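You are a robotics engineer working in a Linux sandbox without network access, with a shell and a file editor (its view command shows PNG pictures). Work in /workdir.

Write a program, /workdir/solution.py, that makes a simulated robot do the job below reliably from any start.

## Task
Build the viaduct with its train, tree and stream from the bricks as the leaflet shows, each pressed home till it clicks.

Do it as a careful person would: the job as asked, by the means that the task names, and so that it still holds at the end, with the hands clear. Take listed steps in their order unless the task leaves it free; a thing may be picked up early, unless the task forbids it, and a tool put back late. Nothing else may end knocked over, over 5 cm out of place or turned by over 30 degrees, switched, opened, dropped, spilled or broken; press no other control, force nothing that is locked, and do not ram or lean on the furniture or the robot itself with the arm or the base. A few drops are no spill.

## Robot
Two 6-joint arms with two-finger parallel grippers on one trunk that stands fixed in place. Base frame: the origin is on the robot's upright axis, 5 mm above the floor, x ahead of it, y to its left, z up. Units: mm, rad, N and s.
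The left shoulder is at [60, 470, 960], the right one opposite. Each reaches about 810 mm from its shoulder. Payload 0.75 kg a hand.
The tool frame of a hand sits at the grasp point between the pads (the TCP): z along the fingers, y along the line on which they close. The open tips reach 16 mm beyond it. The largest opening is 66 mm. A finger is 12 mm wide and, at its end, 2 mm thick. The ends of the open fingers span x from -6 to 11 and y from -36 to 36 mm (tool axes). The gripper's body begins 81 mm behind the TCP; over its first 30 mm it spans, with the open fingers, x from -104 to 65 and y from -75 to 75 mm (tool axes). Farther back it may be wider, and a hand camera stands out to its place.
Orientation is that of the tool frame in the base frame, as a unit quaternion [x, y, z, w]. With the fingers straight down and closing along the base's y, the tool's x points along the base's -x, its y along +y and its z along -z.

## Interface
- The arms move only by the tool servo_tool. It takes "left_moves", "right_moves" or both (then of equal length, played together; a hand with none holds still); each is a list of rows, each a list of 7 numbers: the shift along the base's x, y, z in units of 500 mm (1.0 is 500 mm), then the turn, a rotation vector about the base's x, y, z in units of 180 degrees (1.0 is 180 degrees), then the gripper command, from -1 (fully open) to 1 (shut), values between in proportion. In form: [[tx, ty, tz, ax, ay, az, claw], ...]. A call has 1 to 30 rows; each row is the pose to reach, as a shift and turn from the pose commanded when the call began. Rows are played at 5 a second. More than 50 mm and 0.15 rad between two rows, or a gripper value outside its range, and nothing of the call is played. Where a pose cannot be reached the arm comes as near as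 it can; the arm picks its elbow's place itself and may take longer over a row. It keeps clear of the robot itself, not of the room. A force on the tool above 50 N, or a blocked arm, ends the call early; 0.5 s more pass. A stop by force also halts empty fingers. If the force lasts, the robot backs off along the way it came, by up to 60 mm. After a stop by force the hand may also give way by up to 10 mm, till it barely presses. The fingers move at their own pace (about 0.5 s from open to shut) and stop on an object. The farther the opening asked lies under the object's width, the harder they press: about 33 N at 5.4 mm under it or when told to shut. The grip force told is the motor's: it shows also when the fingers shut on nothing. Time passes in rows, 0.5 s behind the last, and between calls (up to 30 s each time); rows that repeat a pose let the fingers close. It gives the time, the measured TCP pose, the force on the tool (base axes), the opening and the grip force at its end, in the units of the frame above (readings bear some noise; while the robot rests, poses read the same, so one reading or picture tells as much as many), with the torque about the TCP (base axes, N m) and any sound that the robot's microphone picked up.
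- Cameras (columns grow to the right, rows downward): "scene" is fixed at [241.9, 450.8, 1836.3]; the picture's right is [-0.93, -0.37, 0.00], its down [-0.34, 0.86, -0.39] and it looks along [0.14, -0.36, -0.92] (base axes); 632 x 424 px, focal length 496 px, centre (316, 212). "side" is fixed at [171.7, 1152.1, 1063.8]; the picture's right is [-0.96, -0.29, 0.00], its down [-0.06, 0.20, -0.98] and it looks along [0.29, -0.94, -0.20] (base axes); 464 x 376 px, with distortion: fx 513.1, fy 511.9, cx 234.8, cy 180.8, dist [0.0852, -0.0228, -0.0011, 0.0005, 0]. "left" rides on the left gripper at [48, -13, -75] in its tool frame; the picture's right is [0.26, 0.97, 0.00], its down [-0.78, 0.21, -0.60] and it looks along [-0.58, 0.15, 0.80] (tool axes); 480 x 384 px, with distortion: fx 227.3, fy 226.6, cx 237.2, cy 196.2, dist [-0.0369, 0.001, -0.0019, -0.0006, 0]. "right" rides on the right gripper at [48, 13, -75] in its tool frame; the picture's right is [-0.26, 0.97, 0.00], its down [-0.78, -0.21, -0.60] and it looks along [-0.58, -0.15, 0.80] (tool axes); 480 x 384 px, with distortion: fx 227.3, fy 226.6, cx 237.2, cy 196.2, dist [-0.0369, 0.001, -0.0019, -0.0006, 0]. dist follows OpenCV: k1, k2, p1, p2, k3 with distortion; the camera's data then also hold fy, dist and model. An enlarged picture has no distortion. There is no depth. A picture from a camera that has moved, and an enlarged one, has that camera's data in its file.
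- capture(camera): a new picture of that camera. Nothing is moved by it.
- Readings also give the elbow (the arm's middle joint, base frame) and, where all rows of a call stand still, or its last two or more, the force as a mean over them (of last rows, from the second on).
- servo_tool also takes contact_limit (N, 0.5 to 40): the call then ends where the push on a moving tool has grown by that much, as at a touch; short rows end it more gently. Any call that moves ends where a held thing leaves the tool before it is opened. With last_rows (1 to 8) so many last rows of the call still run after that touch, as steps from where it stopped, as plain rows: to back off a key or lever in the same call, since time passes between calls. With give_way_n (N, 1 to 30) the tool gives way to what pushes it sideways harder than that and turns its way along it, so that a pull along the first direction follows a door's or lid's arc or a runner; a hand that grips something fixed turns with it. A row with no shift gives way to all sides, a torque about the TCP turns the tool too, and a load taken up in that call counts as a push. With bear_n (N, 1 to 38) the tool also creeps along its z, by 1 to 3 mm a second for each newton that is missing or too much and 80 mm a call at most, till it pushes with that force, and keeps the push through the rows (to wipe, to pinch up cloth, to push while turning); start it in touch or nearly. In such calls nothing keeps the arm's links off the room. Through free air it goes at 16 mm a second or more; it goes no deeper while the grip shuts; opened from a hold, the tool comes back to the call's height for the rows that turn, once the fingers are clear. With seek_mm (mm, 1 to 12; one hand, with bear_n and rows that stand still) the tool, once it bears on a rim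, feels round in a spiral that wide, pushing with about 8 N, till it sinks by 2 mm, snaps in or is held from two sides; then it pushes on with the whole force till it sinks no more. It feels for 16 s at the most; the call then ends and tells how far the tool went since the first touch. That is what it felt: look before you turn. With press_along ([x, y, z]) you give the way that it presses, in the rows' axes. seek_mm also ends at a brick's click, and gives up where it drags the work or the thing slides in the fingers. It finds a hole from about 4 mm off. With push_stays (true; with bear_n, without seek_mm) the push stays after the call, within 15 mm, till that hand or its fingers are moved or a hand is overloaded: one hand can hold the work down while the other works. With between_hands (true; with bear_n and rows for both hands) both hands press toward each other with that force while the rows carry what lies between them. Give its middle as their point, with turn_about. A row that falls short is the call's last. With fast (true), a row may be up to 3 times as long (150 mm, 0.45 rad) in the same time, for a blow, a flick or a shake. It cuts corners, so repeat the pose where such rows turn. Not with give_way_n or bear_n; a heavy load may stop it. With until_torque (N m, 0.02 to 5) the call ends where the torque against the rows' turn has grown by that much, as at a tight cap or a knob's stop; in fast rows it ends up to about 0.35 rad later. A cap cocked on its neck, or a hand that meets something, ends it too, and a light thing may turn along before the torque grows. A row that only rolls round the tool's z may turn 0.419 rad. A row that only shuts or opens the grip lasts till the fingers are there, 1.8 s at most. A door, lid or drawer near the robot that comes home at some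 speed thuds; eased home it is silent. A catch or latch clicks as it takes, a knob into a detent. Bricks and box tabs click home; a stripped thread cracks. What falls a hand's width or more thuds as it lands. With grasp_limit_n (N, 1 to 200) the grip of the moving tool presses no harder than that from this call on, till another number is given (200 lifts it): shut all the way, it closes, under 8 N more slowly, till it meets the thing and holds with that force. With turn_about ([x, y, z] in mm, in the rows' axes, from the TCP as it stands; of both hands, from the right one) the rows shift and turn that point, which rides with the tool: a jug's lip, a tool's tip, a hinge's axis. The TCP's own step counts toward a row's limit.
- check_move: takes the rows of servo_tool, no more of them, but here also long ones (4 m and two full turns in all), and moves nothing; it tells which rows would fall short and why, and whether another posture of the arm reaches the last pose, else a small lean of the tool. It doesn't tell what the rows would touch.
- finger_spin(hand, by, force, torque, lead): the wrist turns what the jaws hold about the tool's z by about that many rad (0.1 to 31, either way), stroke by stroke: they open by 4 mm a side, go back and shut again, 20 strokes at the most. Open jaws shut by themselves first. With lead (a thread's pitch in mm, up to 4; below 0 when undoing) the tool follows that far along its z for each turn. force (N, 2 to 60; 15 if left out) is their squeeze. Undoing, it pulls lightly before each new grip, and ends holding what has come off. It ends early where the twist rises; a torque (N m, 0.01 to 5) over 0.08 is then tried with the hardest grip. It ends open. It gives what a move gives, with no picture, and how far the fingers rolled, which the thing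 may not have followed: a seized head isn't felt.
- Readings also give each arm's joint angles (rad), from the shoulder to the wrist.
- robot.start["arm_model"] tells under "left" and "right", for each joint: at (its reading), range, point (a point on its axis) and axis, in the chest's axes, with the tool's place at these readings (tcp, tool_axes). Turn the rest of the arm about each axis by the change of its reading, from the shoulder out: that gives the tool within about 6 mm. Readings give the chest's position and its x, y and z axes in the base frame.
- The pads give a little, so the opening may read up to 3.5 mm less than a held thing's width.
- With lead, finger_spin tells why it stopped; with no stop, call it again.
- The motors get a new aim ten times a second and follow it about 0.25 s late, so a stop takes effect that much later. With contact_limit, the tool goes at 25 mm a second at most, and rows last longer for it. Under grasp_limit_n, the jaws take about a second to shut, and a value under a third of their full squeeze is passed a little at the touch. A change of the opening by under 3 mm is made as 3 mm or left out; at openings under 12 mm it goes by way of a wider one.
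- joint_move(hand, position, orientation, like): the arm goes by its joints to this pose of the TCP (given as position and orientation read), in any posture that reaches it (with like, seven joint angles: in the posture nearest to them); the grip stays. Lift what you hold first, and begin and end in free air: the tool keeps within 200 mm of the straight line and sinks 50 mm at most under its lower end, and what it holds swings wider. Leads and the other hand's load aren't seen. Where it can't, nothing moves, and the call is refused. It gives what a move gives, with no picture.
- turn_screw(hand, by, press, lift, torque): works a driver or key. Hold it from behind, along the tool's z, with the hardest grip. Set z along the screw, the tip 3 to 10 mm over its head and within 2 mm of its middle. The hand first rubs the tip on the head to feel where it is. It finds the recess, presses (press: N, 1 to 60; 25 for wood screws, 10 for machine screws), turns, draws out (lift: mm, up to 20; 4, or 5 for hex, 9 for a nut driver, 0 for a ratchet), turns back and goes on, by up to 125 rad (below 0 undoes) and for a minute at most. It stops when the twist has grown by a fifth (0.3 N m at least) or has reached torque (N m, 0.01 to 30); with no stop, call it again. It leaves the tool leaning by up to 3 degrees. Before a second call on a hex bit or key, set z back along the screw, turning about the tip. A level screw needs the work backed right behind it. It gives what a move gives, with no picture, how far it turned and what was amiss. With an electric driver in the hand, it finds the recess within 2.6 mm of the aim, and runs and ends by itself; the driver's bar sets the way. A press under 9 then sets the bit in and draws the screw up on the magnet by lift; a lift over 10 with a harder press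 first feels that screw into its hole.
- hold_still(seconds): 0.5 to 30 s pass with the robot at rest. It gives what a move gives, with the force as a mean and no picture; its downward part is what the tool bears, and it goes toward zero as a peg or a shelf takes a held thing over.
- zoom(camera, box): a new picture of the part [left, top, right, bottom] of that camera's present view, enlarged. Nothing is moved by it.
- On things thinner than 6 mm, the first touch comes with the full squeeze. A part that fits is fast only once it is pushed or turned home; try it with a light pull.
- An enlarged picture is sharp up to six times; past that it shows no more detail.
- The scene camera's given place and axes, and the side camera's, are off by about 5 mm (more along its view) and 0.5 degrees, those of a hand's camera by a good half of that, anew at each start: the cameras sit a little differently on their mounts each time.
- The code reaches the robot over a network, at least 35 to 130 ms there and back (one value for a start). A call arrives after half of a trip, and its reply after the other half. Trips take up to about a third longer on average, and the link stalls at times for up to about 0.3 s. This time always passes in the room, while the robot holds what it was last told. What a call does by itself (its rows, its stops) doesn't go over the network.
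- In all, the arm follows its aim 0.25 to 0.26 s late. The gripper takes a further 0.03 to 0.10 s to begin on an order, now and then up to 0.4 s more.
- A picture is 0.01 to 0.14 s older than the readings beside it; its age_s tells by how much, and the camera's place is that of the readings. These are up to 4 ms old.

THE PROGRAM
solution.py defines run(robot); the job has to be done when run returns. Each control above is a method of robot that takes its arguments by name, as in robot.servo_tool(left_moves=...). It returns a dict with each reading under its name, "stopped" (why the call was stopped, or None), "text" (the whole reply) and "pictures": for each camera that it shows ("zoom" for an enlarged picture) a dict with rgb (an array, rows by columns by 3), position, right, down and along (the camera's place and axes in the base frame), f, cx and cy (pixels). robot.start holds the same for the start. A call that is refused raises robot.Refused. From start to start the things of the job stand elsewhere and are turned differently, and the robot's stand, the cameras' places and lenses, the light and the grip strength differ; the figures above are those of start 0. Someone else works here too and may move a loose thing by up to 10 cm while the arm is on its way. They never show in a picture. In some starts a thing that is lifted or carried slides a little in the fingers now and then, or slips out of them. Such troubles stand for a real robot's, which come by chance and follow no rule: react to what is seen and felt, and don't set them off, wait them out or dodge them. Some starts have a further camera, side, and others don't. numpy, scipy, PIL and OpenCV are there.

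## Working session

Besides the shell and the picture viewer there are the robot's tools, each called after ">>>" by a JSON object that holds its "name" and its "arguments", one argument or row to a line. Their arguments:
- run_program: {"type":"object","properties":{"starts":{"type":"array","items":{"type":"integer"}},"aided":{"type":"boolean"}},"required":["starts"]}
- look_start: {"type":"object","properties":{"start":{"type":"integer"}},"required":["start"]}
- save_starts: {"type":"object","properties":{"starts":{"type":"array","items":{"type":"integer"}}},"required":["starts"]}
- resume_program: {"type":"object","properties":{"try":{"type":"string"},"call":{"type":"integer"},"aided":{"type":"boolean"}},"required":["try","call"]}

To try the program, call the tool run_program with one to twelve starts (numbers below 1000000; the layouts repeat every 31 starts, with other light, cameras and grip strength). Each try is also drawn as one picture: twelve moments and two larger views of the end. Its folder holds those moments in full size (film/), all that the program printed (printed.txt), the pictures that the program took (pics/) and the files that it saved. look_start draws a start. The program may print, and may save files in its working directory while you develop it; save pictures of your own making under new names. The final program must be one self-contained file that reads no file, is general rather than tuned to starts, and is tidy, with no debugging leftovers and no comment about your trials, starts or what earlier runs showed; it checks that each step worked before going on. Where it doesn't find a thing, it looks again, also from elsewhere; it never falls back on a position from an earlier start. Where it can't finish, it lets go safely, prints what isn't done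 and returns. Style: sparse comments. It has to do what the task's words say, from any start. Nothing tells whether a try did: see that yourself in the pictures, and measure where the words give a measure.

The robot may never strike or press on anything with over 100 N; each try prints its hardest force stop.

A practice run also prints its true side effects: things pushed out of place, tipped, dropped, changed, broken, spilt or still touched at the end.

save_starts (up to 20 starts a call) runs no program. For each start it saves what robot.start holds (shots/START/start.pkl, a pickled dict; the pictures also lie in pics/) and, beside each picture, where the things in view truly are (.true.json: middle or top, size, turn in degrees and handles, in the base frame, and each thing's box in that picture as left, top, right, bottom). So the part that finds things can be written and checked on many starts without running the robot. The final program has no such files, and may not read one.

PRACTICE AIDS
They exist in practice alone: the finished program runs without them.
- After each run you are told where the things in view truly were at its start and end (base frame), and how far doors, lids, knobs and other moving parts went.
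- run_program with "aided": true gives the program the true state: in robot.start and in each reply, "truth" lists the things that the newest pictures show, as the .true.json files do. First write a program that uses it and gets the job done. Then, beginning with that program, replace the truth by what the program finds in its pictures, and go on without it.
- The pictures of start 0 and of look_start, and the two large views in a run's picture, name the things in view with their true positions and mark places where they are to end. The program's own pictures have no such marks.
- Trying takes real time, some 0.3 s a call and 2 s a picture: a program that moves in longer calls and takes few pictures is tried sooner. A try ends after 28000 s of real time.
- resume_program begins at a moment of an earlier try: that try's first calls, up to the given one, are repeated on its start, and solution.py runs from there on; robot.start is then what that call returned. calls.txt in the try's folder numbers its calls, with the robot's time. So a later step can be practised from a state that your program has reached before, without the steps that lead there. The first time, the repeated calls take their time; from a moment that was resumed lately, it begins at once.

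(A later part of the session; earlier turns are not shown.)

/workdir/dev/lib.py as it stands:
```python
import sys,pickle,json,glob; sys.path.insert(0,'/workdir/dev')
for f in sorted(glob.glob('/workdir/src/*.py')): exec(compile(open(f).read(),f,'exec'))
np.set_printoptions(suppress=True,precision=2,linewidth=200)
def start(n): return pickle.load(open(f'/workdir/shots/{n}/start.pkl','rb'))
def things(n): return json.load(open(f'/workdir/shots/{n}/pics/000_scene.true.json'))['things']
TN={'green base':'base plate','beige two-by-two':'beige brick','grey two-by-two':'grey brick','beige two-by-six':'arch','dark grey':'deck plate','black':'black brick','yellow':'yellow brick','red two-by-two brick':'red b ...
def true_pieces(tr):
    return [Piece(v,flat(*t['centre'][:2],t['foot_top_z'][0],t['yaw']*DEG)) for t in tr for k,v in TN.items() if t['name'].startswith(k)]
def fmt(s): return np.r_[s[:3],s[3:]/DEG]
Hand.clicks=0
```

```bash
cd /workdir && cat src/d_survey.py src/f_plan.py
```

```text
# ---------------------------------------------------------------- finding the pieces

class Cluster:
    """Stud tops on one square lattice, as seen from an eye and projected on a level plane."""

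    def __init__(self, points, strengths, yaw, eye):
        self.points, self.strengths, self.yaw, self.eye = points, strengths, yaw, eye
        local = (points - points[norm(points - points.mean(0)).argmin()]) @ rot((0, 0, yaw))[:, :2]
        pitch = np.median(cKDTree(local).query(local, 2)[0][:, 1])
        self.cells = np.round(local / pitch)
        self.cells -= self.cells.min(0)

    def fit(self, z):
        """The frame of the first cell if the studs lie at height z, and their true height by their spacing."""
        seen, cells = toward(self.eye, self.points, z) @ (1, 1j, 0), self.cells @ (PITCH, 1j * PITCH)
        arms = cells - cells.mean()
        factor = (seen * arms.conj()).sum() / (np.abs(arms) ** 2).sum()
        origin = seen.mean() - cells.mean() * factor / abs(factor)
        return flat(origin.real, origin.imag, z, np.angle(factor)), self.eye[2] + (z - self.eye[2]) / abs(factor)

    def placements(self, piece, floor):
        """All poses of a piece standing on the floor that put some of its studs on this lattice."""
        frame = self.fit(floor + piece.top)[0]
        for quarter in range(4):
            turn = flat(0, 0, 0, quarter * np.pi / 2)
            studs = carry(turn, piece.studs)
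            slack = np.round(self.cells.max(0) - np.ptp(studs[:, :2], axis=0) / PITCH)
            for cell in grid(*[np.arange(min(n, 0), max(n, 0) + 1) for n in slack]):
                yield frame @ shift(*(np.r_[cell * PITCH, 0] - studs.min(0))) @ turn

    def agreement(self, piece):
        """Studs found less studs missing or left over."""
        studs = carry(piece.T, piece.studs)
        on_piece = cKDTree(studs).query(toward(self.eye, self.points, studs[0, 2]))[0] < 5
        return np.where(on_piece, 1, -1) @ self.strengths - 0.6 * (len(studs) - on_piece.sum())


def clusters_of(points, strengths, eye, tolerance):
    if len(points) < 2:
        return []
    pairs = cKDTree(points).query_pairs(PITCH * (1 + tolerance), output_type="ndarray")
    links = (points[pairs[:, 1]] - points[pairs[:, 0]]) @ (1, 1j, 0)
    keep = np.abs(links) > PITCH * (1 - tolerance)
    for _ in range(2):
        pairs, links = pairs[keep], links[keep]
        joined = np.zeros((len(points),) * 2, bool)
        joined[tuple(pairs.T)] = True
        count, labels = connected_components(joined, directed=False)
        fourfold, means = np.exp(4j * np.angle(links)), np.zeros(count, complex)
        np.add.at(means, labels[pairs[:, 0]], fourfold * strengths[pairs].prod(1))
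        keep = np.abs(np.angle(fourfold * means[labels[pairs[:, 0]]].conj())) < 6 * tolerance
    return [Cluster(points[labels == k], strengths[labels == k], np.angle(means[k]) / 4, eye)
            for k in np.flatnonzero(means)]


def gather_rings(views, z):
    """The stud tops near height z in pictures from one place, without doubles."""
    points, strengths = [], []
    for view in views:
        corners = view.on_plane(inv(view.T), grid((0, view.size[0]), (0, view.size[1])), z)[:, :2]
        low, high = np.maximum(corners.min(0), WORKSPACE[0]), np.minimum(corners.max(0), WORKSPACE[1])
        found = view.rings(inv(view.T), z, low, np.maximum(high, low + 50), step=0.45, least=0.64)
        points.append(found[0])
        strengths.append(found[1])
    points, strengths = np.vstack(points), np.concatenate(strengths)
    rivals = cKDTree(points).query_ball_point(points, 6)
    best = [k for k, near in enumerate(rivals) if near[strengths[near].argmax()] == k]
    return points[best], strengths[best]


def colour_at(view, points):
    seen = carry(inv(view.T), points)
    shown = seen[view.shows(seen)]
    return np.median(sample(view.log, view.pixels(shown)), 0) if len(shown) else np.zeros(3)


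def colour_of(view, piece):
    middle, reach = piece.studs.mean(0) - (0, 0, STUD / 2), np.ptp(piece.studs, axis=0) / 2 + 3
    return colour_at(view, carry(piece.T, middle + grid(np.linspace(-1, 1, 7), np.linspace(-1, 1, 7), [0]) * reach))


def colour_gap(seen, known, shading=0.3):
    """How unlike two logarithmic colours are, in hue and in lightness."""
    seen, known = np.exp(seen), np.exp(known)
    hue = norm(seen / norm(seen)[..., None] - known / norm(known)[..., None])
    return np.hypot(hue / 0.07, np.log(norm(seen) / norm(known)) / shading)


def outline_strength(views, piece):
    view = min(views, key=lambda v: np.abs(v.pixels((inv(v.T) @ piece.T)[:3, 3]) / v.size - 0.5).max())
    M = inv(view.T) @ piece.T
    return view.edge_near(*normals_of(view, M, *piece.edges(inv(M)[:3, 3])), 2.0)[1].mean()


def identify(clusters, names, views, overview, tint, site):
    """Gives the names to the clusters that suit them best in studs, height and colour."""
    costs, pieces = np.full((len(names), len(clusters) + len(names)), 7.0), {}
    for name in set(names):
        sought = Piece(name, None)
        for k, cluster in enumerate(clusters):
            if 2 * len(cluster.cells) <= len(sought.studs):
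                continue
            by_spacing = cluster.fit(site.table + sought.top)[1] - sought.top
            floor = min(site.floors(cluster.eye, cluster.points.mean(0), sought.top), key=lambda z: abs(z - by_spacing))
            options = [Piece(name, T) for T in cluster.placements(sought, floor)]
            piece = max(options, key=cluster.agreement)
            if cluster.agreement(piece) > 0:
                options = [p for p in options if cluster.agreement(p) > cluster.agreement(piece) - 1e-6]
                piece = max(options, key=lambda p: outline_strength(views, p))
            leeway = (cluster.eye[2] - floor) * (0.004 + 0.012 / norm((cluster.cells - cluster.cells.mean(0)).ravel()))
            costs[np.array(names) == name, k] = (
                6 * (1 - cluster.agreement(piece) / cluster.strengths.sum()) + 3 / cluster.strengths.sum()
                + colour_gap(colour_of(overview, piece) - tint, piece.colour) + 1.5 * (floor > site.table)
                + min(abs(by_spacing - floor) / (leeway + 2), 3))
            pieces[name, k] = piece
    return [pieces[names[i], k] for i, k in zip(*linear_sum_assignment(costs)) if (names[i], k) in pieces]


def silhouette(view, T, piece):
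    mask = np.zeros_like(view.clear)
    for solid in piece.solids():
        pixels = 8 * view.pixels(carry(inv(view.T) @ T, solid))
        cv2.fillConvexPoly(mask, cv2.convexHull(pixels.round().astype(np.int32)), 1, shift=3)
    return mask


def oddness(image, ground, covered, scale):
    """How unlike the ground around it each pixel on or beside that ground is."""
    gap, span = colour_gap(image, cv2.mean(image, np.uint8(ground & ~covered))[:3]), (int(90 * scale),) * 2
    for _ in range(3):
        weight = (ground & ~covered) / (1 + gap ** 2) + 1e-6
        gap = colour_gap(image, cv2.blur(image * weight[..., None], span) / cv2.blur(weight, span)[..., None], 0.4)
    return np.where(cv2.dilate(np.uint8(ground), None, iterations=int(4 * scale) + 1), gap, np.inf)


def edge_agreement(view, fallen):
    M, six = inv(view.T) @ fallen.T, np.zeros(6)
    points, directions = fallen.itself.edges(inv(M @ fallen.inner)[:3, 3])
    for reach in (2.5, 1.0):
        marks = edge_marks(view, M @ twist(six), carry(fallen.inner, points), directions @ fallen.inner[:3, :3].T, reach)
        six = fit_pose(view, M, marks, spread(2, 2, 0.01, 0.02, 0.02, 0.05), six, (4, 2))[0]
    return np.exp(-(misfit(view, M @ twist(six), marks) / 0.5) ** 2).sum() / len(points)


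def match_fallen(view, likeness, name, spot):
    """The way of lying near a spot that best suits the pixels that look like the piece, and their edges; or None."""
    M, piece, options = inv(view.T), Piece(name, None), []
    middle = carry(M, spot[None])
    pixel, radius = view.pixels(middle)[0], (norm(piece.half) + 1.4 * piece.half[0]) * view.K[0, 0] / middle[0, 2]
    near = cv2.circle(0 * view.clear, pixel.astype(int).tolist(), int(radius), 1, cv2.FILLED)
    spectrum = cv2.dft(np.float32(near * (likeness + 1) - 1))
    turns = [(90, 0, 0), (270, 0, 0), (0, 90, 0), (0, 180, 0), (0, 270, 0), (0, 138, 0)]
    for turn in turns[:5 + (piece.kind.shape == "slope")]:
        fits = []
        for yaw in np.arange(0, 360, 5) * DEG:
            fallen = Fallen(name, flat(*spot, yaw), np.array(turn) * DEG)
            mask = silhouette(view, fallen.T @ fallen.inner, piece)
            overlap = cv2.idft(cv2.mulSpectrums(spectrum, cv2.dft(mask), 0, conjB=True), flags=cv2.DFT_SCALE)
            _, score, _, step = cv2.minMaxLoc(overlap)
            step = (step + view.size // 2) % view.size - view.size // 2
            fallen.T[:3, 3] = view.on_plane(M, [pixel + step], spot[2])
            if score > 0.25 * mask.sum():
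                fits.append((np.log(score), fallen))
        options += sorted(fits, key=lambda fit: -fit[0])[:2]
    return max(options, key=lambda fit: fit[0] + 0.4 * edge_agreement(view, fit[1]), default=(0, None))[1]


def find_mat(view, pieces):
    """The sides of the mat that the pieces lie on, as rows of outward direction and distance; the far side first."""
    middles = np.array([piece.T[:3, 3] for piece in pieces])
    M, steps = inv(view.T), np.arange(-500, 500, 2.0)
    between = (middles[:, None] + middles).reshape(-1, 3) / 2
    difference = view.log - np.median(sample(view.log, view.pixels(carry(M, between))), 0)
    unlike = np.tanh(np.hypot(difference.std(2) / 0.2, difference.mean(2) / 2))
    options = []
    for angle in np.arange(-30, 30, 0.4) * DEG:
        frame = flat(*middles.mean(0), angle)
        image, local = view.from_above(unlike, M @ frame, 0, (-500, -500), (500, 500), 2.0), carry(inv(frame), middles)
        sides = []
        for axis, sign in ((0, 1), (0, -1), (1, 1), (1, -1)):
            beside = (steps > local[:, 1 - axis].min()) & (steps < local[:, 1 - axis].max())
            profile = np.percentile(image.compress(beside, axis), 35, axis)
            inner, outer = np.roll(profile, 2 * sign), np.roll(profile, -2 * sign)
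            beyond = sign * steps - (sign * local[:, axis]).max()
            rise = (outer - inner) * (np.abs(beyond - 50) < 60)
            k = (rise / (inner + 0.5)).argmax()
            rise = np.gradient(profile * sign)[k - 3:k + 4].clip(1e-6) ** 2
            edge = frame[:2, 3] @ frame[:2, axis] + np.average(steps[k - 3:k + 4], weights=rise)
            sides.append(np.r_[sign * frame[:2, axis], sign * edge, rise.sum()])
        options.append(np.array(sides))
    return max(options, key=lambda sides: np.sqrt(sides[:, 3]).sum())[:, :3]


def workspace(step, z):
    return grid(*[np.arange(low, high + 1, step) for low, high in zip(*WORKSPACE)], [z])


def scene_zoom(robot, box):
    return View(robot.zoom(camera="scene", box=box)["pictures"]["zoom"])


def tiles(overview, z):
    """Parts of a picture that cover the workspace, small enough to show studs when enlarged."""
    spots, eye = workspace(20, z), overview.T[:3, 3]
    spots = carry(inv(overview.T), spots[norm(spots - eye) < 1.65 * (eye[2] - z)])
    spots = spots[overview.shows(spots)]
    zoom = np.clip(1.6 * np.median(spots[:, 2]) / overview.K[0, 0], 1, 6)
    pixels = overview.pixels(spots)
    step = overview.size / zoom - 8
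    cells = np.unique((pixels - pixels.min(0)) // step, axis=0)
    return [overview.box(middle, zoom) for middle in pixels.min(0) + (cells + 0.5) * step]


class Site:
    """What is known of the table, the model on its base plate and the loose pieces."""

    def __init__(self, table):
        self.table, self.base = table, Piece("base plate", None)
        self.model, self.loose = [self.base], []
        self.to_do, self.setbacks = STEPS, []
        self.home = self.spots = self.mat = self.mat_colour = None

    def margin(self, points):
        """How far points lie within the mat."""
        return (self.mat[:, 2] - points[..., :2] @ self.mat[:, :2].T).min(-1)

    def target(self, name, column, row, level, turns):
        x, y = (np.array([column, row]) - np.array(self.base.kind[:2]) / 2) * PITCH
        return Piece(name, self.base.T @ flat(x, y, PLATE + level, turns * np.pi / 2))

    def joints(self, target):
        """Where the underside of a piece takes in studs of the model, in its own frame."""
        studs = np.vstack([carry(inv(target.T) @ piece.T, piece.studs) for piece in self.model])
        return studs[(np.abs(studs - (0, 0, STUD)) < np.r_[target.half, 1]).all(1)] * (1, 1, 0)

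    def free_side(self, target):
        """The direction, in a piece's own frame, away from the parts of the model that it must pass closely."""
        away = np.zeros(2)
        for side in np.r_[np.eye(2), -np.eye(2)]:
            beside = carry(target.T, grid(*(side * (target.half + 3))[:, None], np.arange(STUD + 1, 60, 5)))
            away -= side * any(piece.distance(beside).min() < 0 for piece in self.model)
        return away

    def relief(self, without, daring=0.0):
        pieces = [piece for piece in self.model + self.loose if piece not in without]
        return Relief(pieces, self.table, self.mat[0] + (0, 0, LEAFLET_GAP + daring), self.setbacks)

    def add(self, piece, T):
        piece.T, piece.seat = T, inv(self.base.T) @ T
        self.loose.remove(piece)
        self.model.append(piece)
        self.to_do, self.setbacks = self.to_do[1:], []

    def take_back(self, T):
        self.loose.append(Piece(self.model.pop().name, T))
        self.to_do = STEPS[len(self.model) - 1:]

    def move_model(self, T):
        for piece in self.model:
            piece.T = T @ piece.seat

    def find_model(self, cluster, rings, overview):
        tree, before = cKDTree(rings), self.base.T

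        def score(T):
            self.move_model(T)
            studs = carry(T, self.base.studs)
            met = tree.query(studs[in_sight(overview, overview.T, studs, self.model)])[0] < 3
            return met.sum() - 0.5 * (~met).sum() + (0 if before is None else 5 * T[:2, 0] @ before[:2, 0])

        self.move_model(max(cluster.placements(self.base, self.table), key=score))

    def strangers(self, points, eye):
        """Which of the ring centres belong neither to the model's studs nor to a known loose piece."""
        studs, on_table = carry(self.base.T, open_studs(self.model)), toward(eye, points, self.table)
        studs = studs[~np.any([piece.hides(eye, studs, -2) for piece in self.model], 0)]
        strange = cKDTree(toward(eye, studs, self.table)).query(on_table)[0] > 4
        for piece in self.loose:
            strange &= ~piece.hides(eye, on_table, 6)
        return strange

    def floors(self, eye, point, height):
        """The lowest and the highest level that a piece may rest on, if its middle at a height is seen at this point."""
        def level(part):
            z = part.T[2, 3] + part.top
            return z if part.distance(toward(eye, point, z + height) - (0, 0, height + 1)) < 5 else self.table
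< truncated lines 287-365 >
...base plate belongs, where pieces may be laid down, and the mat's colour."""
        self.home, self.mat = self.base.T, find_mat(overview, self.model + self.loose)
        spots = workspace(14, self.table)
        self.spots = spots[self.margin(spots) > 22]
        self.mat_colour = colour_at(overview, self.spots) - tint


# ---------------------------------------------------------------- planning

Move = namedtuple("Move", "cost purpose hand piece grasp end")


def hand_points(opening, lowest=0):
    """Points on the fingers, gripper, camera and wrist in the tip frame."""
    fingers = [grid((-5.5 - 0.36 * back, 0, 5.5 + 0.2 * back), np.array([-1, 1]) * (opening / 2 + 2 + 0.48 * back), [-back])
               for back in (0, 9, 18, 30, 48, 72) if back >= lowest]
    return np.vstack(fingers + [grid(np.linspace(-107, 62, 7), np.linspace(-75, 75, 6), [-97]),
                                grid((35, 70), (-28, 0, 28), [-80]), grid((-115, 62), (-60, 60), [-170]),
                                grid((-50, 50), (-50, 50), [-230])])


def piece_points(piece, margin=0.0):
    a, b = piece.half + margin
    return grid(np.linspace(-a, a, int(a / 10) + 2), np.linspace(-b, b, int(b / 10) + 2), [0])


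def grasps(piece, leans, at=0.0):
    """Tip poses, in the piece's frame, that hold it across its width."""
    count = 8 if piece.kind.shape == "round" else len(piece.turns) + (piece.kind.shape == "slope")
    height = 9.0 if piece.height >= BRICK else 1.3
    return np.array([grip(2 * np.pi * k / count, lean * DEG, (at, 0, height + 4.5 * abs(np.sin(lean * DEG))))
                     for k in range(count) for lean in leans])


class Relief:
    """The heights of what stands on and round the table, widened by a narrow and by a wide margin."""

    LOW, CELL, SHAPE = np.array([-200, -900]), 2.0, (900, 600)

    def __init__(self, pieces, table, back, setbacks):
        self.setbacks = setbacks
        y, x = np.mgrid[:self.SHAPE[0], :self.SHAPE[1]] * self.CELL + self.LOW[::-1, None, None]
        self.maps = []
        for margin in (4, 14):
            leaflet = np.clip((back[0] * x + back[1] * y - back[2] + margin) * LEAFLET_SLOPE, 0, LEAFLET_HEIGHT)
            heights = np.where(x < TRUNK_FRONT + margin, TRUNK_TOP + margin, table + leaflet).astype(np.float32)
            for piece in sorted(pieces, key=lambda p: p.T[2, 3] + p.top):
                corners = carry(piece.T, piece_points(piece, margin))[:, :2]
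                cells = cv2.convexHull(((corners - self.LOW) / self.CELL).round().astype(np.int32))
                cv2.fillConvexPoly(heights, cells, piece.T[2, 3] + piece.top + margin / 2)
            self.maps.append(heights)

    def gap(self, poses, points, wide=False):
        """How far the lowest of the points is above the relief, at each pose."""
        x, y, z = np.moveaxis(poses[..., :3, :3] @ points.T + poses[..., :3, 3:], -2, 0)
        i = np.clip((x - self.LOW[0]) / self.CELL + 0.5, 0, self.SHAPE[1] - 1).astype(int)
        j = np.clip((y - self.LOW[1]) / self.CELL + 0.5, 0, self.SHAPE[0] - 1).astype(int)
        return (z - self.maps[wide][j, i]).min(-1)

    def strain(self, hand, tips, points, least_room=0.04):
        """How awkward the tip poses are for a hand; infinite where it cannot take them."""
        q = hand.angles(np.stack([tips, shift(z=HOVER) @ tips]))
        room = np.minimum(hand.arm.room(q), 1.8 - np.abs(q[..., 3])).min(0)
        cost, able = np.full(room.shape, np.inf), room > least_room
        tips, lean = tips[able], np.arccos(np.clip(-tips[able][:, 2, 2], -1, 1))
        cost[able] = ((lean / (20 * DEG)) ** 2 + (2 * least_room / room[able]) ** 2
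                      + np.clip(-self.gap(tips, points, True) / 10, 0, 2)
                      + np.where(self.gap(tips, points) < 0, np.inf, 0)
                      + sum(2 * np.exp(-(((tips - T) / (0.5, 0.5, 0.5, 12)) ** 2).sum((1, 2))) for T in self.setbacks))
        return cost


class Planner:
    """Chooses hands, grasps and resting places that bring a piece to its place in the model."""

    def __init__(self, site, hands, piece, target, daring=0.0):
        self.site, self.hands, self.piece, self.target, self.daring = site, hands, piece, target, daring
        self.relief, self.open = site.relief([piece], daring), hand_points(PICK_OPENING)
        self.turns = np.array([flat(0, 0, 0, k * np.pi / 2) for k in piece.turns])

    def ways_to_place(self):
        """Each hand and grasp that can set the piece in place with enough of the model in sight, with its cost."""
        site = self.site
        studs, raised = carry(site.base.T, open_studs(site.model)), Piece(self.piece.name, shift(z=25) @ self.target.T)
        options = grasps(self.piece, (-22, -12, 0, 10, 20, 28, 35), site.joints(self.target)[:, 0].mean())
        for hand in self.hands:
            costs = self.relief.strain(hand, self.target.T @ options, hand_points(RELEASE_OPENING, lowest=9), 0.1)
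            for cost, grasp in zip(costs[costs < np.inf], options[costs < np.inf]):
                seen = min(in_sight(hand.lens, held.T @ grasp @ hand.mount, studs, site.model + [held], margin).sum()
                           for held, margin in ((self.target, 3), (raised, 1)))
                for turn in self.turns if seen > 3 else ():
                    yield Move(1.5 * cost + (8 / seen) ** 2, "place", hand, self.piece, turn @ grasp,
                               self.target.T @ inv(turn))

    def ways_to_lift(self, T, options=None):
        if options is None:
            options = grasps(self.piece, (-25, -12, 0, 12, 24, 34, 42), self.piece.studs[:, 0].mean() / 2)
            options = shift(z=min(self.daring, self.piece.height) / 4) @ options
        for hand in self.hands:
            costs = self.relief.strain(hand, T @ options, self.open)
            for cost, grasp in zip(costs[costs < np.inf], options[costs < np.inf]):
                yield Move(cost, "relay", hand, self.piece, grasp, None)

    def direct(self):
        moves = [way._replace(cost=way.cost + self.relief.strain(way.hand, (self.piece.T @ way.grasp)[None], self.open)[0])
                 for way in self.ways_to_place()]
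        return cheapest(moves)

    def free_spots(self, piece):
        turns = np.array([flat(0, 0, 0, yaw * DEG) for yaw in range(0, 360, 30)])
        spots = (np.array([shift(*spot) for spot in self.site.spots])[:, None] @ turns).reshape(-1, 4, 4)
        corners = piece_points(piece) @ spots[:, :2, :3].transpose(0, 2, 1) + spots[:, None, :2, 3]
        spots = spots[self.site.margin(corners).min(1) > 0]
        return spots[self.relief.gap(spots, piece_points(piece), True) > -1]

    def to_free_spot(self, onward):
        return self.to_spot(self.free_spots(self.piece), list(self.ways_to_lift(self.piece.T)), onward)

    def to_spot(self, spots, lifts, onward):
        """The best move to one of the spots, given the cost of going on from there."""
        if not (len(spots) and lifts):
            return None
        costs = self.costs_at(spots, lifts) / 2 + onward(spots) + norm((spots - self.piece.T)[:, :3, 3]) / 1000
        lift, spot = np.unravel_index(costs.argmin(), costs.shape)
        return cheapest([lifts[lift]._replace(cost=costs.min() + RELAY_COST, end=spots[spot])])

    def costs_at(self, spots, ways):
        return np.array([way.cost + self.relief.strain(way.hand, spots @ way.grasp, self.open) for way in ways])

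    def relay(self):
        """A move to a spot from which the piece can be set in place."""
        return self.to_free_spot(lambda spots: self.costs_at(spots, self.ways_to_place()).min(0, initial=np.inf))

    def shelve(self):
        """A move away from the mat's edge and from where the hands pass pieces to each other."""
        return self.to_free_spot(lambda spots: np.where(np.abs(spots[:, 1, 3]) < SHARED + 15, np.inf,
                                                        100 / self.site.margin(spots[:, :2, 3])))

    def ways_to_roll(self):
        """Rolls of a fallen piece about the line between the fingers: grasps, change of pose, and rolls still needed."""
        piece = self.piece
        for heading, whole, short in grid(range(0, 360, 90), (-180, -90, 90, 180), (0, 5, 10)) * DEG:
            ahead, axis = grip(heading, 0)[:3, :2].T
            length, width = np.abs([ahead[:2], axis[:2]]) @ piece.half
            settled = rot(-whole * axis) @ piece.inner[:3, :3]
            if width > PITCH + 1 or settled[2, 2] < piece.inner[2, 2] + (abs(whole) > 2) - 0.01:
                continue
            tipping = np.arctan2(length, piece.height / 2) / DEG
            angle = (192 - tipping if abs(whole) > 2 else np.clip(tipping + 26, 70, 90)) * DEG
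            angle = np.sign(whole) * (angle - short)
            after = Fallen(piece.name, None, rotvec(rot(-angle * axis) @ piece.inner[:3, :3]))
            places = (10 - length, 0, length - 10) if length > PITCH + 1 else [0]
            options = np.array([grip(heading, lean * DEG - angle / 2, at * ahead + (0, 0, piece.height / 2))
                                for lean, at in grid(range(-21, 22, 7), places)])
            on_long_side = abs(settled[2, 1]) > 0.7 and piece.kind.columns > 2
            yield options, after.inner @ inv(piece.inner), 1 - settled[2, 2] + 1.5 * on_long_side + 3 * short

    def roll(self):
        """A move that rolls a fallen piece toward upright, or else takes it to where there is room for that."""
        spots, moves, later = self.free_spots(Piece("arch", None))[::5], [], []
        rolls = list(self.ways_to_roll())
        for options, change, left in rolls:
            if left > min(way[2] for way in rolls) + 1.4:
                continue
            moves.append(self.to_spot(spots @ change, list(self.ways_to_lift(self.piece.T, options)),
                                      lambda at: 20 * left + 100 / self.site.margin(at[:, :2, 3])))
            later += [Move(20 * left, "relay", hand, self.piece, options[len(options) // 2], None) for hand in self.hands]
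        return cheapest(moves) or self.to_free_spot(lambda at: self.costs_at(at, later).min(0, initial=100))

    def drag(self):
        """A pull that brings the piece to where it can be grasped; a shove if a pull would take the model along."""
        piece = self.piece
        if cheapest(self.ways_to_lift(piece.T)):
            return None
        level = flat(*piece.T[:2, 3], self.site.table, yaw_of(piece.T))
        ends = [(pull, cheapest(self.ways_to_lift(pull @ level))) for pull in pulls(15, range(30, 151, 15))
                if self.site.margin((pull @ level)[:2, 3]) > 22]
        if self.site.on_model(piece):
            return cheapest(self.shove(*end) for end in ends if end[1])
        between_studs = piece.studs[:, 0].mean() + piece.kind.columns % 2 * PITCH / 2
        return self.pull([piece], np.array([between_studs, 0, piece.top - STUD / 2]), ends)

    def shove(self, pull, following):
        way = pull[:2, 3] @ self.piece.T[:2, :2]
        behind = -way / (np.abs(way) / (self.piece.half + 10)).max()
        move = self.pull([self.piece], np.r_[behind, self.piece.top / 2], [(pull, following)])
        return move and move._replace(purpose="shove")

    def pull(self, body, spot, ends):
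        """The best pull with the shut fingertips at a spot of the piece; ends are shifts with the move that follows."""
        piece, moves, top = self.piece, [], carry(self.piece.T, spot)
        rest = self.site.relief(body, self.daring) if len(body) > 1 else self.relief
        touches = np.array([grip(heading * DEG, lean * DEG, top + (0, 0, 5 * np.sin(lean * DEG)))
                            for heading, lean in grid(range(0, 360, 15), range(0, 51, 5))])
        for hand in self.hands:
            first = self.relief.strain(hand, touches, hand_points(0))
            best = first.argsort()[:6]
            for pull, following in (end for end in ends if end[1]):
                path = np.linspace(np.eye(4), pull, 10)
                costs = np.maximum(first[best], rest.strain(hand, path[:, None] @ touches[best], hand_points(0)).max(0))
                bumps = np.mean(rest.gap(path[1:] @ piece.T, piece_points(piece)) < -1)
                moves.append(Move(following.cost + norm(pull[:3, 3]) / 50 + 20 * bumps + costs.min(), "drag", hand,
                                  piece, inv(piece.T) @ touches[best[costs.argmin()]], pull @ piece.T))
        return cheapest(moves)


def pulls(step, lengths):
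    return [shift(length * np.cos(way * DEG), length * np.sin(way * DEG))
            for way, length in grid(range(0, 360, step), lengths)]


def cheapest(moves):
    return min((move for move in moves if move and move.cost < np.inf), key=lambda move: move.cost, default=None)


def next_moves(site, hands):
    """Moves toward setting the next piece in place, in order of preference; None where there is no such move."""
    def plan(piece, daring=0.0):
        return Planner(site, hands, piece, site.target(*site.to_do[0]), daring)

    def carrying(daring=0.0):
        move = cheapest(plan(piece, daring).direct() for piece in wanted)
        if not move or move.cost > RELAY_COST:
            move = cheapest([move] + [plan(piece, daring).relay() for piece in wanted])
        return move

    def with_model_shifted(pull):
        start = site.base.T
        site.move_model(pull @ start)
        move = site.margin(carry(site.base.T, site.base.studs)).min() > 0 and carrying()
        astray = norm((site.base.T - site.home)[:2, 3])
        site.move_model(start)
        return pull, move and move._replace(cost=move.cost + (astray / 20) ** 2)

    upright = [piece for piece in site.loose if piece not in site.fallen()]
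    named = [piece for piece in site.loose if piece.name == site.to_do[0][0]]
    named = list(filter(site.on_model, named)) or named
    wanted, others = [piece for piece in upright if piece in named], [piece for piece in upright if piece not in named]
    yield cheapest(plan(piece, 12).roll() for piece in site.fallen())
    yield cheapest(plan(piece, 12).shelve() for piece in filter(site.on_model, others))
    yield cheapest(plan(piece).shelve() for piece in upright if site.margin(piece.T[:2, 3]) < BRINK)
    if not named:
        return
    for daring in (0, 12, 25):
        if site.margin(site.target(*site.to_do[0]).T[:2, 3]) > BRINK:
            yield carrying(daring)
        yield cheapest(plan(piece, daring).drag() for piece in named if daring or not site.on_model(piece))
    if wanted:
        shifts = [with_model_shifted(pull) for pull in pulls(30, (20, 40, 80))]
        yield plan(site.base).pull(site.model, np.array([0, -2 * PITCH, PLATE + STUD / 2]), shifts)
    yield cheapest(plan(piece).shelve() for piece in others if named[0].distance(piece.T[:3, 3]) < 45)
    for piece in sorted(others, key=lambda piece: np.abs(piece.T[:2, 3]).sum()):
        if abs(piece.T[1, 3]) < SHARED:
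            yield plan(piece).shelve()
```

```bash
cd /workdir && sed -n 278,371p src/d_survey.py
```

```text
        for piece in self.loose:
            strange &= ~piece.hides(eye, on_table, 6)
        return strange

    def floors(self, eye, point, height):
        """The lowest and the highest level that a piece may rest on, if its middle at a height is seen at this point."""
        def level(part):
            z = part.T[2, 3] + part.top
            return z if part.distance(toward(eye, point, z + height) - (0, 0, height + 1)) < 5 else self.table

        return level(self.base), max(map(level, self.model))

    def missing(self):
        wanted = Counter(entry[0] for entry in self.to_do)
        return list((wanted - Counter(piece.name for piece in self.loose)).elements())

    def fallen(self):
        return [piece for piece in self.loose if isinstance(piece, Fallen)]

    def on_model(self, piece):
        return piece.T[2, 3] > self.table + PLATE

    def find_upright(self, overview, views, points, strengths):
        """Adds the pieces, missing or taken as fallen, whose studs are among these rings; gives the colour cast."""
        fallen, eye = self.fallen(), overview.T[:3, 3]
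        self.loose = known = [piece for piece in self.loose if piece not in fallen]
        names, free = self.missing(), self.strangers(points, eye)
        clusters, tint = clusters_of(points[free], strengths[free], eye, 0.11), np.zeros(3)
        for _ in range(3):
            self.loose = known + identify(clusters, names, views, overview, tint, self)
            shown = [piece for piece in self.loose + [self.base] if overview.shows((inv(overview.T) @ piece.T)[:3, 3])]
            tint = np.median([colour_of(overview, piece) - piece.colour for piece in shown] or [tint], 0)
        self.loose += [piece for piece in fallen if piece.name in self.missing()]
        return tint

    def likeness(self, view, name, where_covered):
        """For each pixel, from -1 to 1, whether it looks more like a piece than like the ground around it."""
        image = cv2.GaussianBlur(view.log, (0, 0), 0.8) - colour_at(view, self.spots) + self.mat_colour
        places = view.on_plane(inv(view.T), grid(*map(range, view.clear.shape))[:, ::-1], self.table)
        on_mat, on_base = self.margin(places).reshape(view.clear.shape) > 0, silhouette(view, self.base.T, self.base) > 0
        known = np.max([silhouette(view, piece.T, piece) for piece in self.loose + self.model[1:]] + [0 * view.clear], 0)
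        known, scale = cv2.dilate(known, None) > 0, view.scale(self.home[:3, 3])
        odd = np.min([oddness(image, ground, known, scale) for ground in (on_base, on_mat & ~on_base, ~on_mat)], 0)
        # Glare may change a piece's colour, so what stands out strongly counts whatever its colour.
        likeness = np.tanh(np.minimum(odd, 4) - np.minimum(colour_gap(image, Piece(name, None).colour, 0.8), 2.8))
        green = image[..., 1] - image[..., ::2].max(-1) > 0.3
        return np.where(known, where_covered, np.where(green, -1, likeness))

    def find_fallen(self, robot, overview, name):
        """Looks for a piece by its colour and outline, least where the fingers have missed it."""
        M, eye, likeness = inv(overview.T), overview.T[:3, 3], self.likeness(overview, name, -1) + 1
        spots, scale = workspace(3, self.table + BRICK / 2), overview.scale(self.home[:3, 3])
        spots = spots[self.margin(spots) > -25]
        blobs = cv2.GaussianBlur(likeness, (0, 0), 8 * scale) - 1.5 * cv2.GaussianBlur(likeness, (0, 0), 40 * scale)
        doubts = 3 * (self.margin(spots) < 3) + sum(norm((spots - T[:3, 3])[:, :2]) < 30 for T in self.setbacks)
        for _ in range(3):
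            if name in self.missing():
                spot = spots[(sample(blobs, overview.pixels(carry(M, spots))) * 0.7 ** doubts).argmax()]
                doubts += 9 * (norm(spots - spot) < 30)
                view = scene_zoom(robot, overview.box(overview.pixels(carry(M, spot)), 5))
                spot = toward(eye, spot, self.floors(eye, spot, BRICK / 2)[0] + BRICK / 2) - (0, 0, BRICK / 2)
                self.loose += filter(None, [match_fallen(view, self.likeness(view, name, -0.2), name, spot)])

    def survey(self, robot):
        """Finds the model and the loose pieces afresh with the scene camera; one that it cannot see stays as known."""
        overview = View(robot.capture(camera="scene")["pictures"]["scene"])
        eye, z = overview.T[:3, 3], self.table + BRICK
        views = [scene_zoom(robot, box) for box in tiles(overview, z)]
        points, strengths = gather_rings(views, z)
        plate = max(clusters_of(points, strengths, eye, 0.07), key=lambda c: len(c.cells), default=None)
        if plate is None or len(plate.cells) < 14:
            raise Trouble("the base plate is not in sight")
        if self.home is None:
            self.table = plate.fit(z)[1] - self.base.top
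        self.find_model(plate, toward(eye, points, self.table + self.base.top), overview)
        remembered = [piece for piece in self.loose if not piece.lost and piece not in self.fallen()]
        self.loose = []
        tint = self.find_upright(overview, views, points, strengths)
        for piece in remembered:
            if piece.name in self.missing() and all(norm((piece.T - other.T)[:2, 3]) > PITCH for other in self.loose):
                self.loose.append(piece)
        if self.home is None:
            self.lay_out(overview, tint)
        for name in self.missing():
            self.find_fallen(robot, overview, name)

    def lay_out(self, overview, tint):
        """Notes where the base plate belongs, where pieces may be laid down, and the mat's colour."""
        self.home, self.mat = self.base.T, find_mat(overview, self.model + self.loose)
        spots = workspace(14, self.table)
        self.spots = spots[self.margin(spots) > 22]
        self.mat_colour = colour_at(overview, self.spots) - tint
```

```bash
cd /workdir && cat dev/x_slip.py dev/trace.py dev/tr.py; python3 dev/tr.py 029_start113 | cut -c1-220 | tail -50
```

```text
_place=Builder.place; _DROPPED=set(); _RNG=[]; _off=Builder.offset; _CNT=[0]
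def _p(b,move):
    h=move.hand; n=len(b.site.model); seed=int(abs(b.robot.start['left_position'][0])*10)
    if not _RNG: _RNG.append(np.random.default_rng(seed))
    rng=_RNG[0]; _CNT[0]=0
    if n not in _DROPPED and ((n+seed)%4==0 and n>2 or n==16+seed%2):
        _DROPPED.add(n); goal=shift(z=25)@move.end@inv(h.hold); d=h.tip()[:2,3]-goal[:2,3]; goal[:2,3]+=d/norm(d)*min(norm(d),rng.uniform(10,70)); goal[2,3]=max(goal[2,3],b.site.table+45)
        if rng.uniform()<.35: _CNT[0]=rng.integers(1,4)
        elif b.site.margin(goal[:2,3])>50 and h.arm.room(h.angles(goal))>.05:
            b.travel(h,goal,0); h.open_to(36); _say('DROP'); h.slide(shift(z=15)@h.tip()); h.open_to(0)
    _place(b,move)
def _o(b,h,*a,**k):
    _CNT[0]-=1
    if _CNT[0]==0: h.open_to(36); _say('DROP2'); h.slide(shift(z=20)@h.tip()); h.open_to(0)
    return _off(b,h,*a,**k)
Builder.place=_p; Builder.offset=_o
_nm=next_moves; _NONE=[0]
def next_moves(*a):
    yield from _nm(*a)
    _NONE[0]+=1
    if _NONE[0]>2: raise RuntimeError('stuck')

# ---- dev tracing
import traceback
from copy import deepcopy
_run = run
CK, PK, B, _VIEWS = [], {}, [], {}
def fmt(s): return np.r_[s[:3], s[3:] / DEG]
def _k(): return len(SPY.log) - 1 + K0
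def _say(*a): print('#%d' % _k(), *a, file=TR, flush=True)
def _wrap(cls, name, after=None, before=None):
    f = getattr(cls, name)
    def g(self, *a, **k):
        if before: before(self, *a, **k)
        r = f(self, *a, **k)
        if after: after(r, self, *a, **k)
        return r
    setattr(cls, name, g)
def _plain(o, memo):
    if id(o) in memo: return memo[id(o)]
    if isinstance(o, (Builder, Hand, Arm, Site, Piece)):
        d = memo[id(o)] = {'__c': type(o).__name__}
        d.update({k: _plain(v, memo) for k, v in o.__dict__.items() if k not in ('robot', 'kind')}); return d
    if isinstance(o, list): return [_plain(v, memo) for v in o]
    if isinstance(o, View): return _VIEWS.setdefault(id(o), {'__c': 'View', 'K': o.K, 'clear': o.clear, 'size': o.size, 'T': o.T})
    return deepcopy(o)
def _rich(o, memo, robot):
    if id(o) in memo: return memo[id(o)]
    if isinstance(o, dict) and '__c' in o:
        c = globals()[o['__c']]; x = memo[id(o)] = c.__new__(c)
        x.__dict__.update({k: _rich(v, memo, robot) for k, v in o.items() if k != '__c'})
        if issubclass(c, Piece): x.kind = KINDS[x.name]; x.__dict__.setdefault('lost', False); x.colour = Piece(x.name, None).colour
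        if c is Site and 'ground' in o: x.mat_colour = x.ground[0]
        if c is Site and x.spots.shape[1] == 2: x.spots = np.c_[x.spots, np.full(len(x.spots), x.table)]
        if c in (Builder, Hand): x.robot = robot
        return x
    if isinstance(o, list): return [_rich(v, memo, robot) for v in o]
    return deepcopy(o)
def _ck(b, *a):
    B[:] = [b]; CK.append((_k(), _plain(b, {}))); _say('==', b.site.to_do[0][:2], 't=%.0f real=%.0f' % (max(h.reply['time_s'] for h in b.hands), time.time() - T0))
def _mv(kind):
    return lambda b, m, *a: m and _say(kind, m.hand.side + ':' + m.purpose, m.piece.name, 'cost %.1f' % m.cost, m.piece.T[:2, 3].round(), round(yaw_of(m.piece.T) / DEG), 'lean %.0f' % (np.arcsin(-m.grasp[2, 0]) / DEG), '->', None if m.end is None else m.end[:3, 3].round())
def _trace():
    global sight, search_piece, locate_fingers
    _wrap(Builder, 'bring', before=_ck)
    _wrap(Builder, 'lift', before=_mv('lift')); _wrap(Builder, 'drag', before=_mv('drag'))
    _wrap(Builder, 'offset', lambda r, b, h, s, **k: _say('  off', fmt(untwist(r)), 'hold', h.hold[:3, 3].round(1), 'sh %.2f' % LAST[0], 'base', b.site.base.T[:2, 3].round(1), 'F', h.force[2]))
    _wrap(Builder, 'seating', lambda r, b, h, p, **k: _say('  gap %.1f/%.1f sh %.2f' % (*misses(r[0], b.site.joints(p))[1::-1], LAST[0])))
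    _wrap(Site, 'take_back', lambda *a: _say('TAKEBACK'))
    _wrap(Hand, 'picture', before=lambda h, box: B and PK.update({_k() + 1: _plain(B[0], {})}))
    _wrap(Site, 'survey', before=lambda *a: B and PK.update({_k() + 1: _plain(B[0], {})}))
    _wrap(Hand, 'press', lambda r, h, f, *a, **k: _say('  press', f, h.clicks))
    _wrap(Hand, 'reach', lambda r, h, T, *a: _say('  reach', (h.tip() - T)[:3, 3].round(1)))
    _wrap(Hand, 'read', lambda r, h, rep: (rep.get('heard') or rep.get('stopped')) and _say('  !', rep.get('heard'), rep.get('stopped')))
    _wrap(Site, 'survey', lambda r, s, *a: _say('survey', len(s.loose), 'of', len(s.to_do), 'table %.1f' % s.table, s.base.T[:2, 3].round()))
    _wrap(Site, 'find_upright', lambda r, s, *a: s.missing() and _say('-' + ','.join(n[:5] for n in s.missing())))
    _wrap(Site, 'find_fallen', lambda r, s, *a: [_say('fallen', p.name[:5], p.T[:2, 3].round(), p.inner[2, :3].round(1) + 0) for p in s.fallen()[-1:]])
    s0, f0, l0 = sight, search_piece, locate_fingers
    def sight(hand, view, body, *a, **k):
        T, t = body[0].T, hand.tip(); r = s0(hand, view, body, *a, **k); d = fmt(untwist(inv(T) @ body[0].T)); e = (hand.tip() - t)[:3, 3]
        if len(body[0].studs) < 50 or norm(e) > 1.5: _say('  sight', body[0].name, d[[0, 1, 5]].round(1), 'hand', e.round(1))
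        return r
    def search_piece(*a, **k):
        r = f0(*a, **k); LAST[0] = r[1]; return r
    def locate_fingers(*a):
        r = l0(*a); _say('fingers', r[:3, 3].round(1)); return r
    def init(s, *a): Exception.__init__(s, *a); _say('TROUBLE', *a)
    Trouble.__init__ = init
LAST = [0]
def run(robot):
    global SPY, K0, TR, T0
    SPY = Spy(robot); TR = open('trace.txt', 'w'); T0 = time.time(); K0 = RESUME[1] if RESUME else 0; _trace()
    try:
        if RESUME:
            b = _rich([s for k, s in pickle.load(open('/workdir/runs/%s/ck.pkl' % RESUME[0], 'rb')) if k == K0][-1], {}, SPY)
            try: b.build()
            except Trouble as e: print('Not finished', e)
            b.clear_hands()
        else: _run(SPY)
    except Exception: _say(traceback.format_exc()); print('EXC', traceback.format_exc()[-200:])
    finally: _say('END real=%.0f' % (time.time() - T0)); SPY.save(); pickle.dump(CK, open('ck.pkl', 'wb')); pickle.dump((K0, PK), open('pk.pkl', 'wb'))
# compact digest of a run's trace; uneventful moves are shown as peck counts only (-a: all)
import sys,re
ALL='-a' in sys.argv
for run in [a for a in sys.argv[1:] if a!='-a']:
    lines=['']; n=0
    def flush():
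        global n
        if n: lines[-1]+=' o%d'%n; n=0
    for l in open(f'/workdir/runs/{run}/trace.txt'):
        w=l.split()
        if not l.startswith('#'):
            if w and not l.startswith(' ') and 'Error' in l: flush(); lines[-1]+=' '+l.rstrip()[:150]
            continue
        if w[1]=='off': n+=1; continue
        if w[1] in('reach','fingers','Traceback'): continue
        if w[1]=='sight':
            v=[float(a) for a in re.findall(r'-?\d+\.\d*',l)]
            if max(map(abs,v))>6: flush(); lines[-1]+=' S(%s)'%' '.join('%.0f'%a for a in v)
            continue
        flush()
        if w[1]=='==': lines.append(w[0])
        elif w[1] in('lift','drag'): lines[-1]+=' %s %s %s c%s ln%s'%('lift' if w[1]=='lift' else w[2].split(':')[1],w[2][0],' '.join(w[3:w.index('cost')]).replace(' brick',''),w[w.index('cost')+1],w[w.index('lean')+1])
        elif w[1]=='press': lines[-1]+=' P'+w[2][:2]
        elif w[1]=='gap': lines[-1]+=' g'+w[2]
        elif w[1]=='!': lines[-1]+=' !'+' '.join(a for a in w[2:] if a!='None')[:100]
        elif w[1]=='survey': lines[-1]+=' survey %s/%s'%(w[2],w[4])
        elif w[1]=='TROUBLE': lines[-1]+=' '+w[0]+' T:'+' '.join(w[2:])[:50]
        else: lines[-1]+=' '+' '.join(w[1:])[:70]
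    flush(); out='--- '+run; last=None
    for l in lines:
        m=re.fullmatch(r'#\d+ lift \w [a-z ]+ c\S+ ln\S+( o(\d+)( P\d+ o\d)?( g\S+)? !click P\d+ g\S+)?( END.*)?',l); key=re.sub(r'#\d+','',l)
        if m and not ALL and int(m[2] or 0)<20: out+=' '+(m[2] or 'R')+('p' if m[3] else '')+('f' if m[4] else '')+(m[5] or '')
        elif key==last: out+=' "'
        else: out+='\n'+l+' |'
        last=key
    print(out)
--- 029_start113
 survey 19/19 | R 14
#76 #79 T:no studs where the beige brick should be survey 18/18 | 7pf 6 5 7
#196 lift r grey c3.6 ln20 DROP #208 T:it slipped out of the fingers -grey survey 14/14 |
#224 S(26 16 43 0 -0 -0) |
#226 S(-6 -8 0 -0 0 1) |
#231 S(11 6 0 1 -0 -4) |
#233 S(12 -6 0 0 -0 -0) |
#235 S(-6 6 -0 0 0 -0) |
#237 S(7 -6 1 0 -0 -0) |
#239 S(7 5 -1 0 0 1) |
#241 S(-5 -6 0 -0 0 0) |
#243 S(-10 -6 1 0 0 2) |
#245 S(-5 -7 -1 -0 0 1) |
#249 S(6 8 1 -0 -0 1) |
#251 lift r grey c2.6 ln10 #256 T:the fingers did not get hold of it -grey fallen grey [505. -45.] [ 0. 0. -1.] survey 14/14 |
#279 #281 T:the studs seen belong to another piece -grey fallen grey [505. -45.] [ 0. 0. -1.] survey 14/14 | "
#331 #333 T:the studs seen belong to another piece #333 T:setting the grey brick in place failed END real=687 |
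```

```bash
cd /workdir && sed -n '/^#196/,$p' runs/029_start113/trace.txt | cut -c1-170 | head -70; ls runs/029_start113 runs/029_start113/pics | head -30; cat dev/tops2.py dev/st.py
```

```text
#196   gap 0.0/0.2 sh 0.95
#196 == ('grey brick', 13) t=239 real=479
#199   sight grey brick [-0.4 -0.2  0.3] hand [-0.5  0.4 -0.5]
#199 lift right:place grey brick cost 3.6 [546. -51.] 107 lean 20 -> [413. -28. 769.]
#201   reach [-0.1 -0.7  0.4]
#205 DROP
#208 TROUBLE it slipped out of the fingers
#224 -grey 
#224 survey 14 of 14 table 743.0 [389.  67.]
#224 == ('grey brick', 13) t=264 real=518
#226   sight grey brick [25.9 15.7 43. ] hand [ 0.  -0.1 -0.1]
#226 == ('grey brick', 13) t=273 real=525
#229   sight grey brick [1.9 0.6 1.6] hand [ 2.2 -0.8  1.1]
#231   sight grey brick [-6.3 -7.6  0.2] hand [-0.   0.1  0.7]
#231 == ('grey brick', 13) t=283 real=536
#233   sight grey brick [11.3  5.9  0. ] hand [ 0.7 -0.3 -3.6]
#233 == ('grey brick', 13) t=289 real=543
#235   sight grey brick [11.6 -6.   0.2] hand [ 0.1 -0.  -0.3]
#235 == ('grey brick', 13) t=290 real=545
#237   sight grey brick [-5.6  6.4 -0.3] hand [ 0.   0.  -0.4]
#237 == ('grey brick', 13) t=292 real=547
#239   sight grey brick [ 7.1 -6.4  0.7] hand [ 0.  -0.  -0.4]
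#239 == ('grey brick', 13) t=293 real=549
#241   sight grey brick [ 7.4  5.2 -1.1] hand [0.2 0.1 0.9]
#241 == ('grey brick', 13) t=296 real=553
#243   sight grey brick [-5.1 -6.5  0.2] hand [-0.1  0.1  0.3]
#243 == ('grey brick', 13) t=298 real=555
#245   sight grey brick [-9.7 -6.1  0.6] hand [0.2 0.4 1.8]
#245 == ('grey brick', 13) t=299 real=557
#247   sight grey brick [ 3.6  1.9 -0. ] hand [ 3.1 -0.3 -1.7]
#249   sight grey brick [-4.9 -6.9 -0.8] hand [-0.2  0.1  1.3]
#249 == ('grey brick', 13) t=304 real=565
#251   sight grey brick [5.9 8.1 0.7] hand [-0.  -0.1  1.1]
#251 == ('grey brick', 13) t=308 real=571
#253   sight grey brick [1.1 1.1 0.1] hand [ 1.  -0.   0.3]
#253 lift right:place grey brick cost 2.6 [388.  16.] 141 lean 10 -> [414. -28. 769.]
#254   reach [-1.2  0.9  1.4]
#256 TROUBLE the fingers did not get hold of it
#272 -grey 
#273 fallen grey  [505. -45.] [ 0.  0. -1.]
#273 survey 14 of 14 table 743.0 [389.  67.]
#279 == ('grey brick', 13) t=329 real=608
#281   sight grey brick [-5.8  1.1  0.5] hand [0.9 0.  0.1]
#281 TROUBLE the studs seen belong to another piece
#297 -grey 
#298 fallen grey  [505. -45.] [ 0.  0. -1.]
#298 survey 14 of 14 table 743.0 [389.  67.]
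#305 == ('grey brick', 13) t=351 real=643
#307   sight grey brick [-1.8 -0.4  0. ] hand [-0.4 -0.2 -0. ]
#307 TROUBLE the studs seen belong to another piece
#323 -grey 
#324 fallen grey  [505. -45.] [ 0.  0. -1.]
#324 survey 14 of 14 table 743.0 [389.  67.]
#331 == ('grey brick', 13) t=370 real=676
#333   sight grey brick [ 4.3 -1.1  0.3] hand [ 0.6 -0.  -0. ]
#333 TROUBLE the studs seen belong to another piece
#333 TROUBLE setting the grey brick in place failed
#336 END real=687
runs/029_start113:
calls.txt
ck.pkl
film
film.png
log.pkl
pics
pk.pkl
printed.txt
solution.py
trace.txt

runs/029_start113/pics:
000_left.json
000_left.png
000_right.json
000_right.png
000_scene.json
000_scene.png
000_side.json
000_side.png
006_scene.json
006_scene.png
007_zoom.json
007_zoom.png
008_zoom.json
008_zoom.png
009_zoom.json
009_zoom.png
010_zoom.json
exec(open('/workdir/dev/sv.py').read().split("if sys.argv[0].endswith('sv.py')")[0])
ims=[]
for a in sys.argv[1:]:
    s,got=redo(a); c=s.base.T[:2,3]; ims.append(top(s,got,c-(125,165),c+(125,165),.67)[:370,:490])
montage(ims,3,490,'/workdir/pics/m.png',[a[9:] for a in sys.argv[1:]])
# exec me: state(run,k) -> builder, hand, view as they were at picture k; draw(view,hand,pieces)
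exec(open('/workdir/dev/lib.py').read()); from replay import *
from copy import deepcopy
_s=open('/workdir/dev/trace.py').read(); exec(_s[_s.index('def _rich'):_s.index('def _ck')])
_cache={}
def opened(run):
    if run not in _cache: _cache[run]=(load(run),)+pickle.load(open(f'/workdir/runs/{run}/pk.pkl','rb'))
    return _cache[run]
def state(run,k):
    L,K0,PK=opened(run); r=Replay(L); r.k=k-K0-1; b=_rich(PK[k],{},r); e=L[k-K0]
    if e[1]['camera']=='scene': return b,None,View(pic(e))
    h=[h for h in b.hands if h.side==e[1]['camera']][0]
    return b,h,h.picture(0)
def draw(view,camera,pieces,im=None,s=2):
    im=cv2.resize(view.rgb,None,fx=s,fy=s,interpolation=cv2.INTER_CUBIC) if im is None else im
    for p in pieces:
        P=carry(p.T,p.studs); ok=in_sight(view,camera,P,pieces)
        for u in view.pixels(carry(inv(camera),P[ok])): cv2.circle(im,tuple(int(a) for a in (u+.5)*s),3,(255,0,255),-1)
    return im
if __name__=='__main__' and len(sys.argv)>3 and sys.argv[0].endswith('st.py'):
    ims=[]; w=int(sys.argv[1]); lab=[]
    for a in sys.argv[2:]:
        if 'start' in a: run=a; continue
        a=min(k for k in opened(run)[2] if k>=int(a)); b,h,v=state(run,a); lab.append(a)
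        if h and h.held: h.held.T=h.tip()@h.hold
        ims.append(draw(v,h.camera() if h else v.T,b.site.model+b.site.loose))
    montage(ims,min(len(ims),max(1,1500//w)),w,'/workdir/pics/m.png',lab)
```

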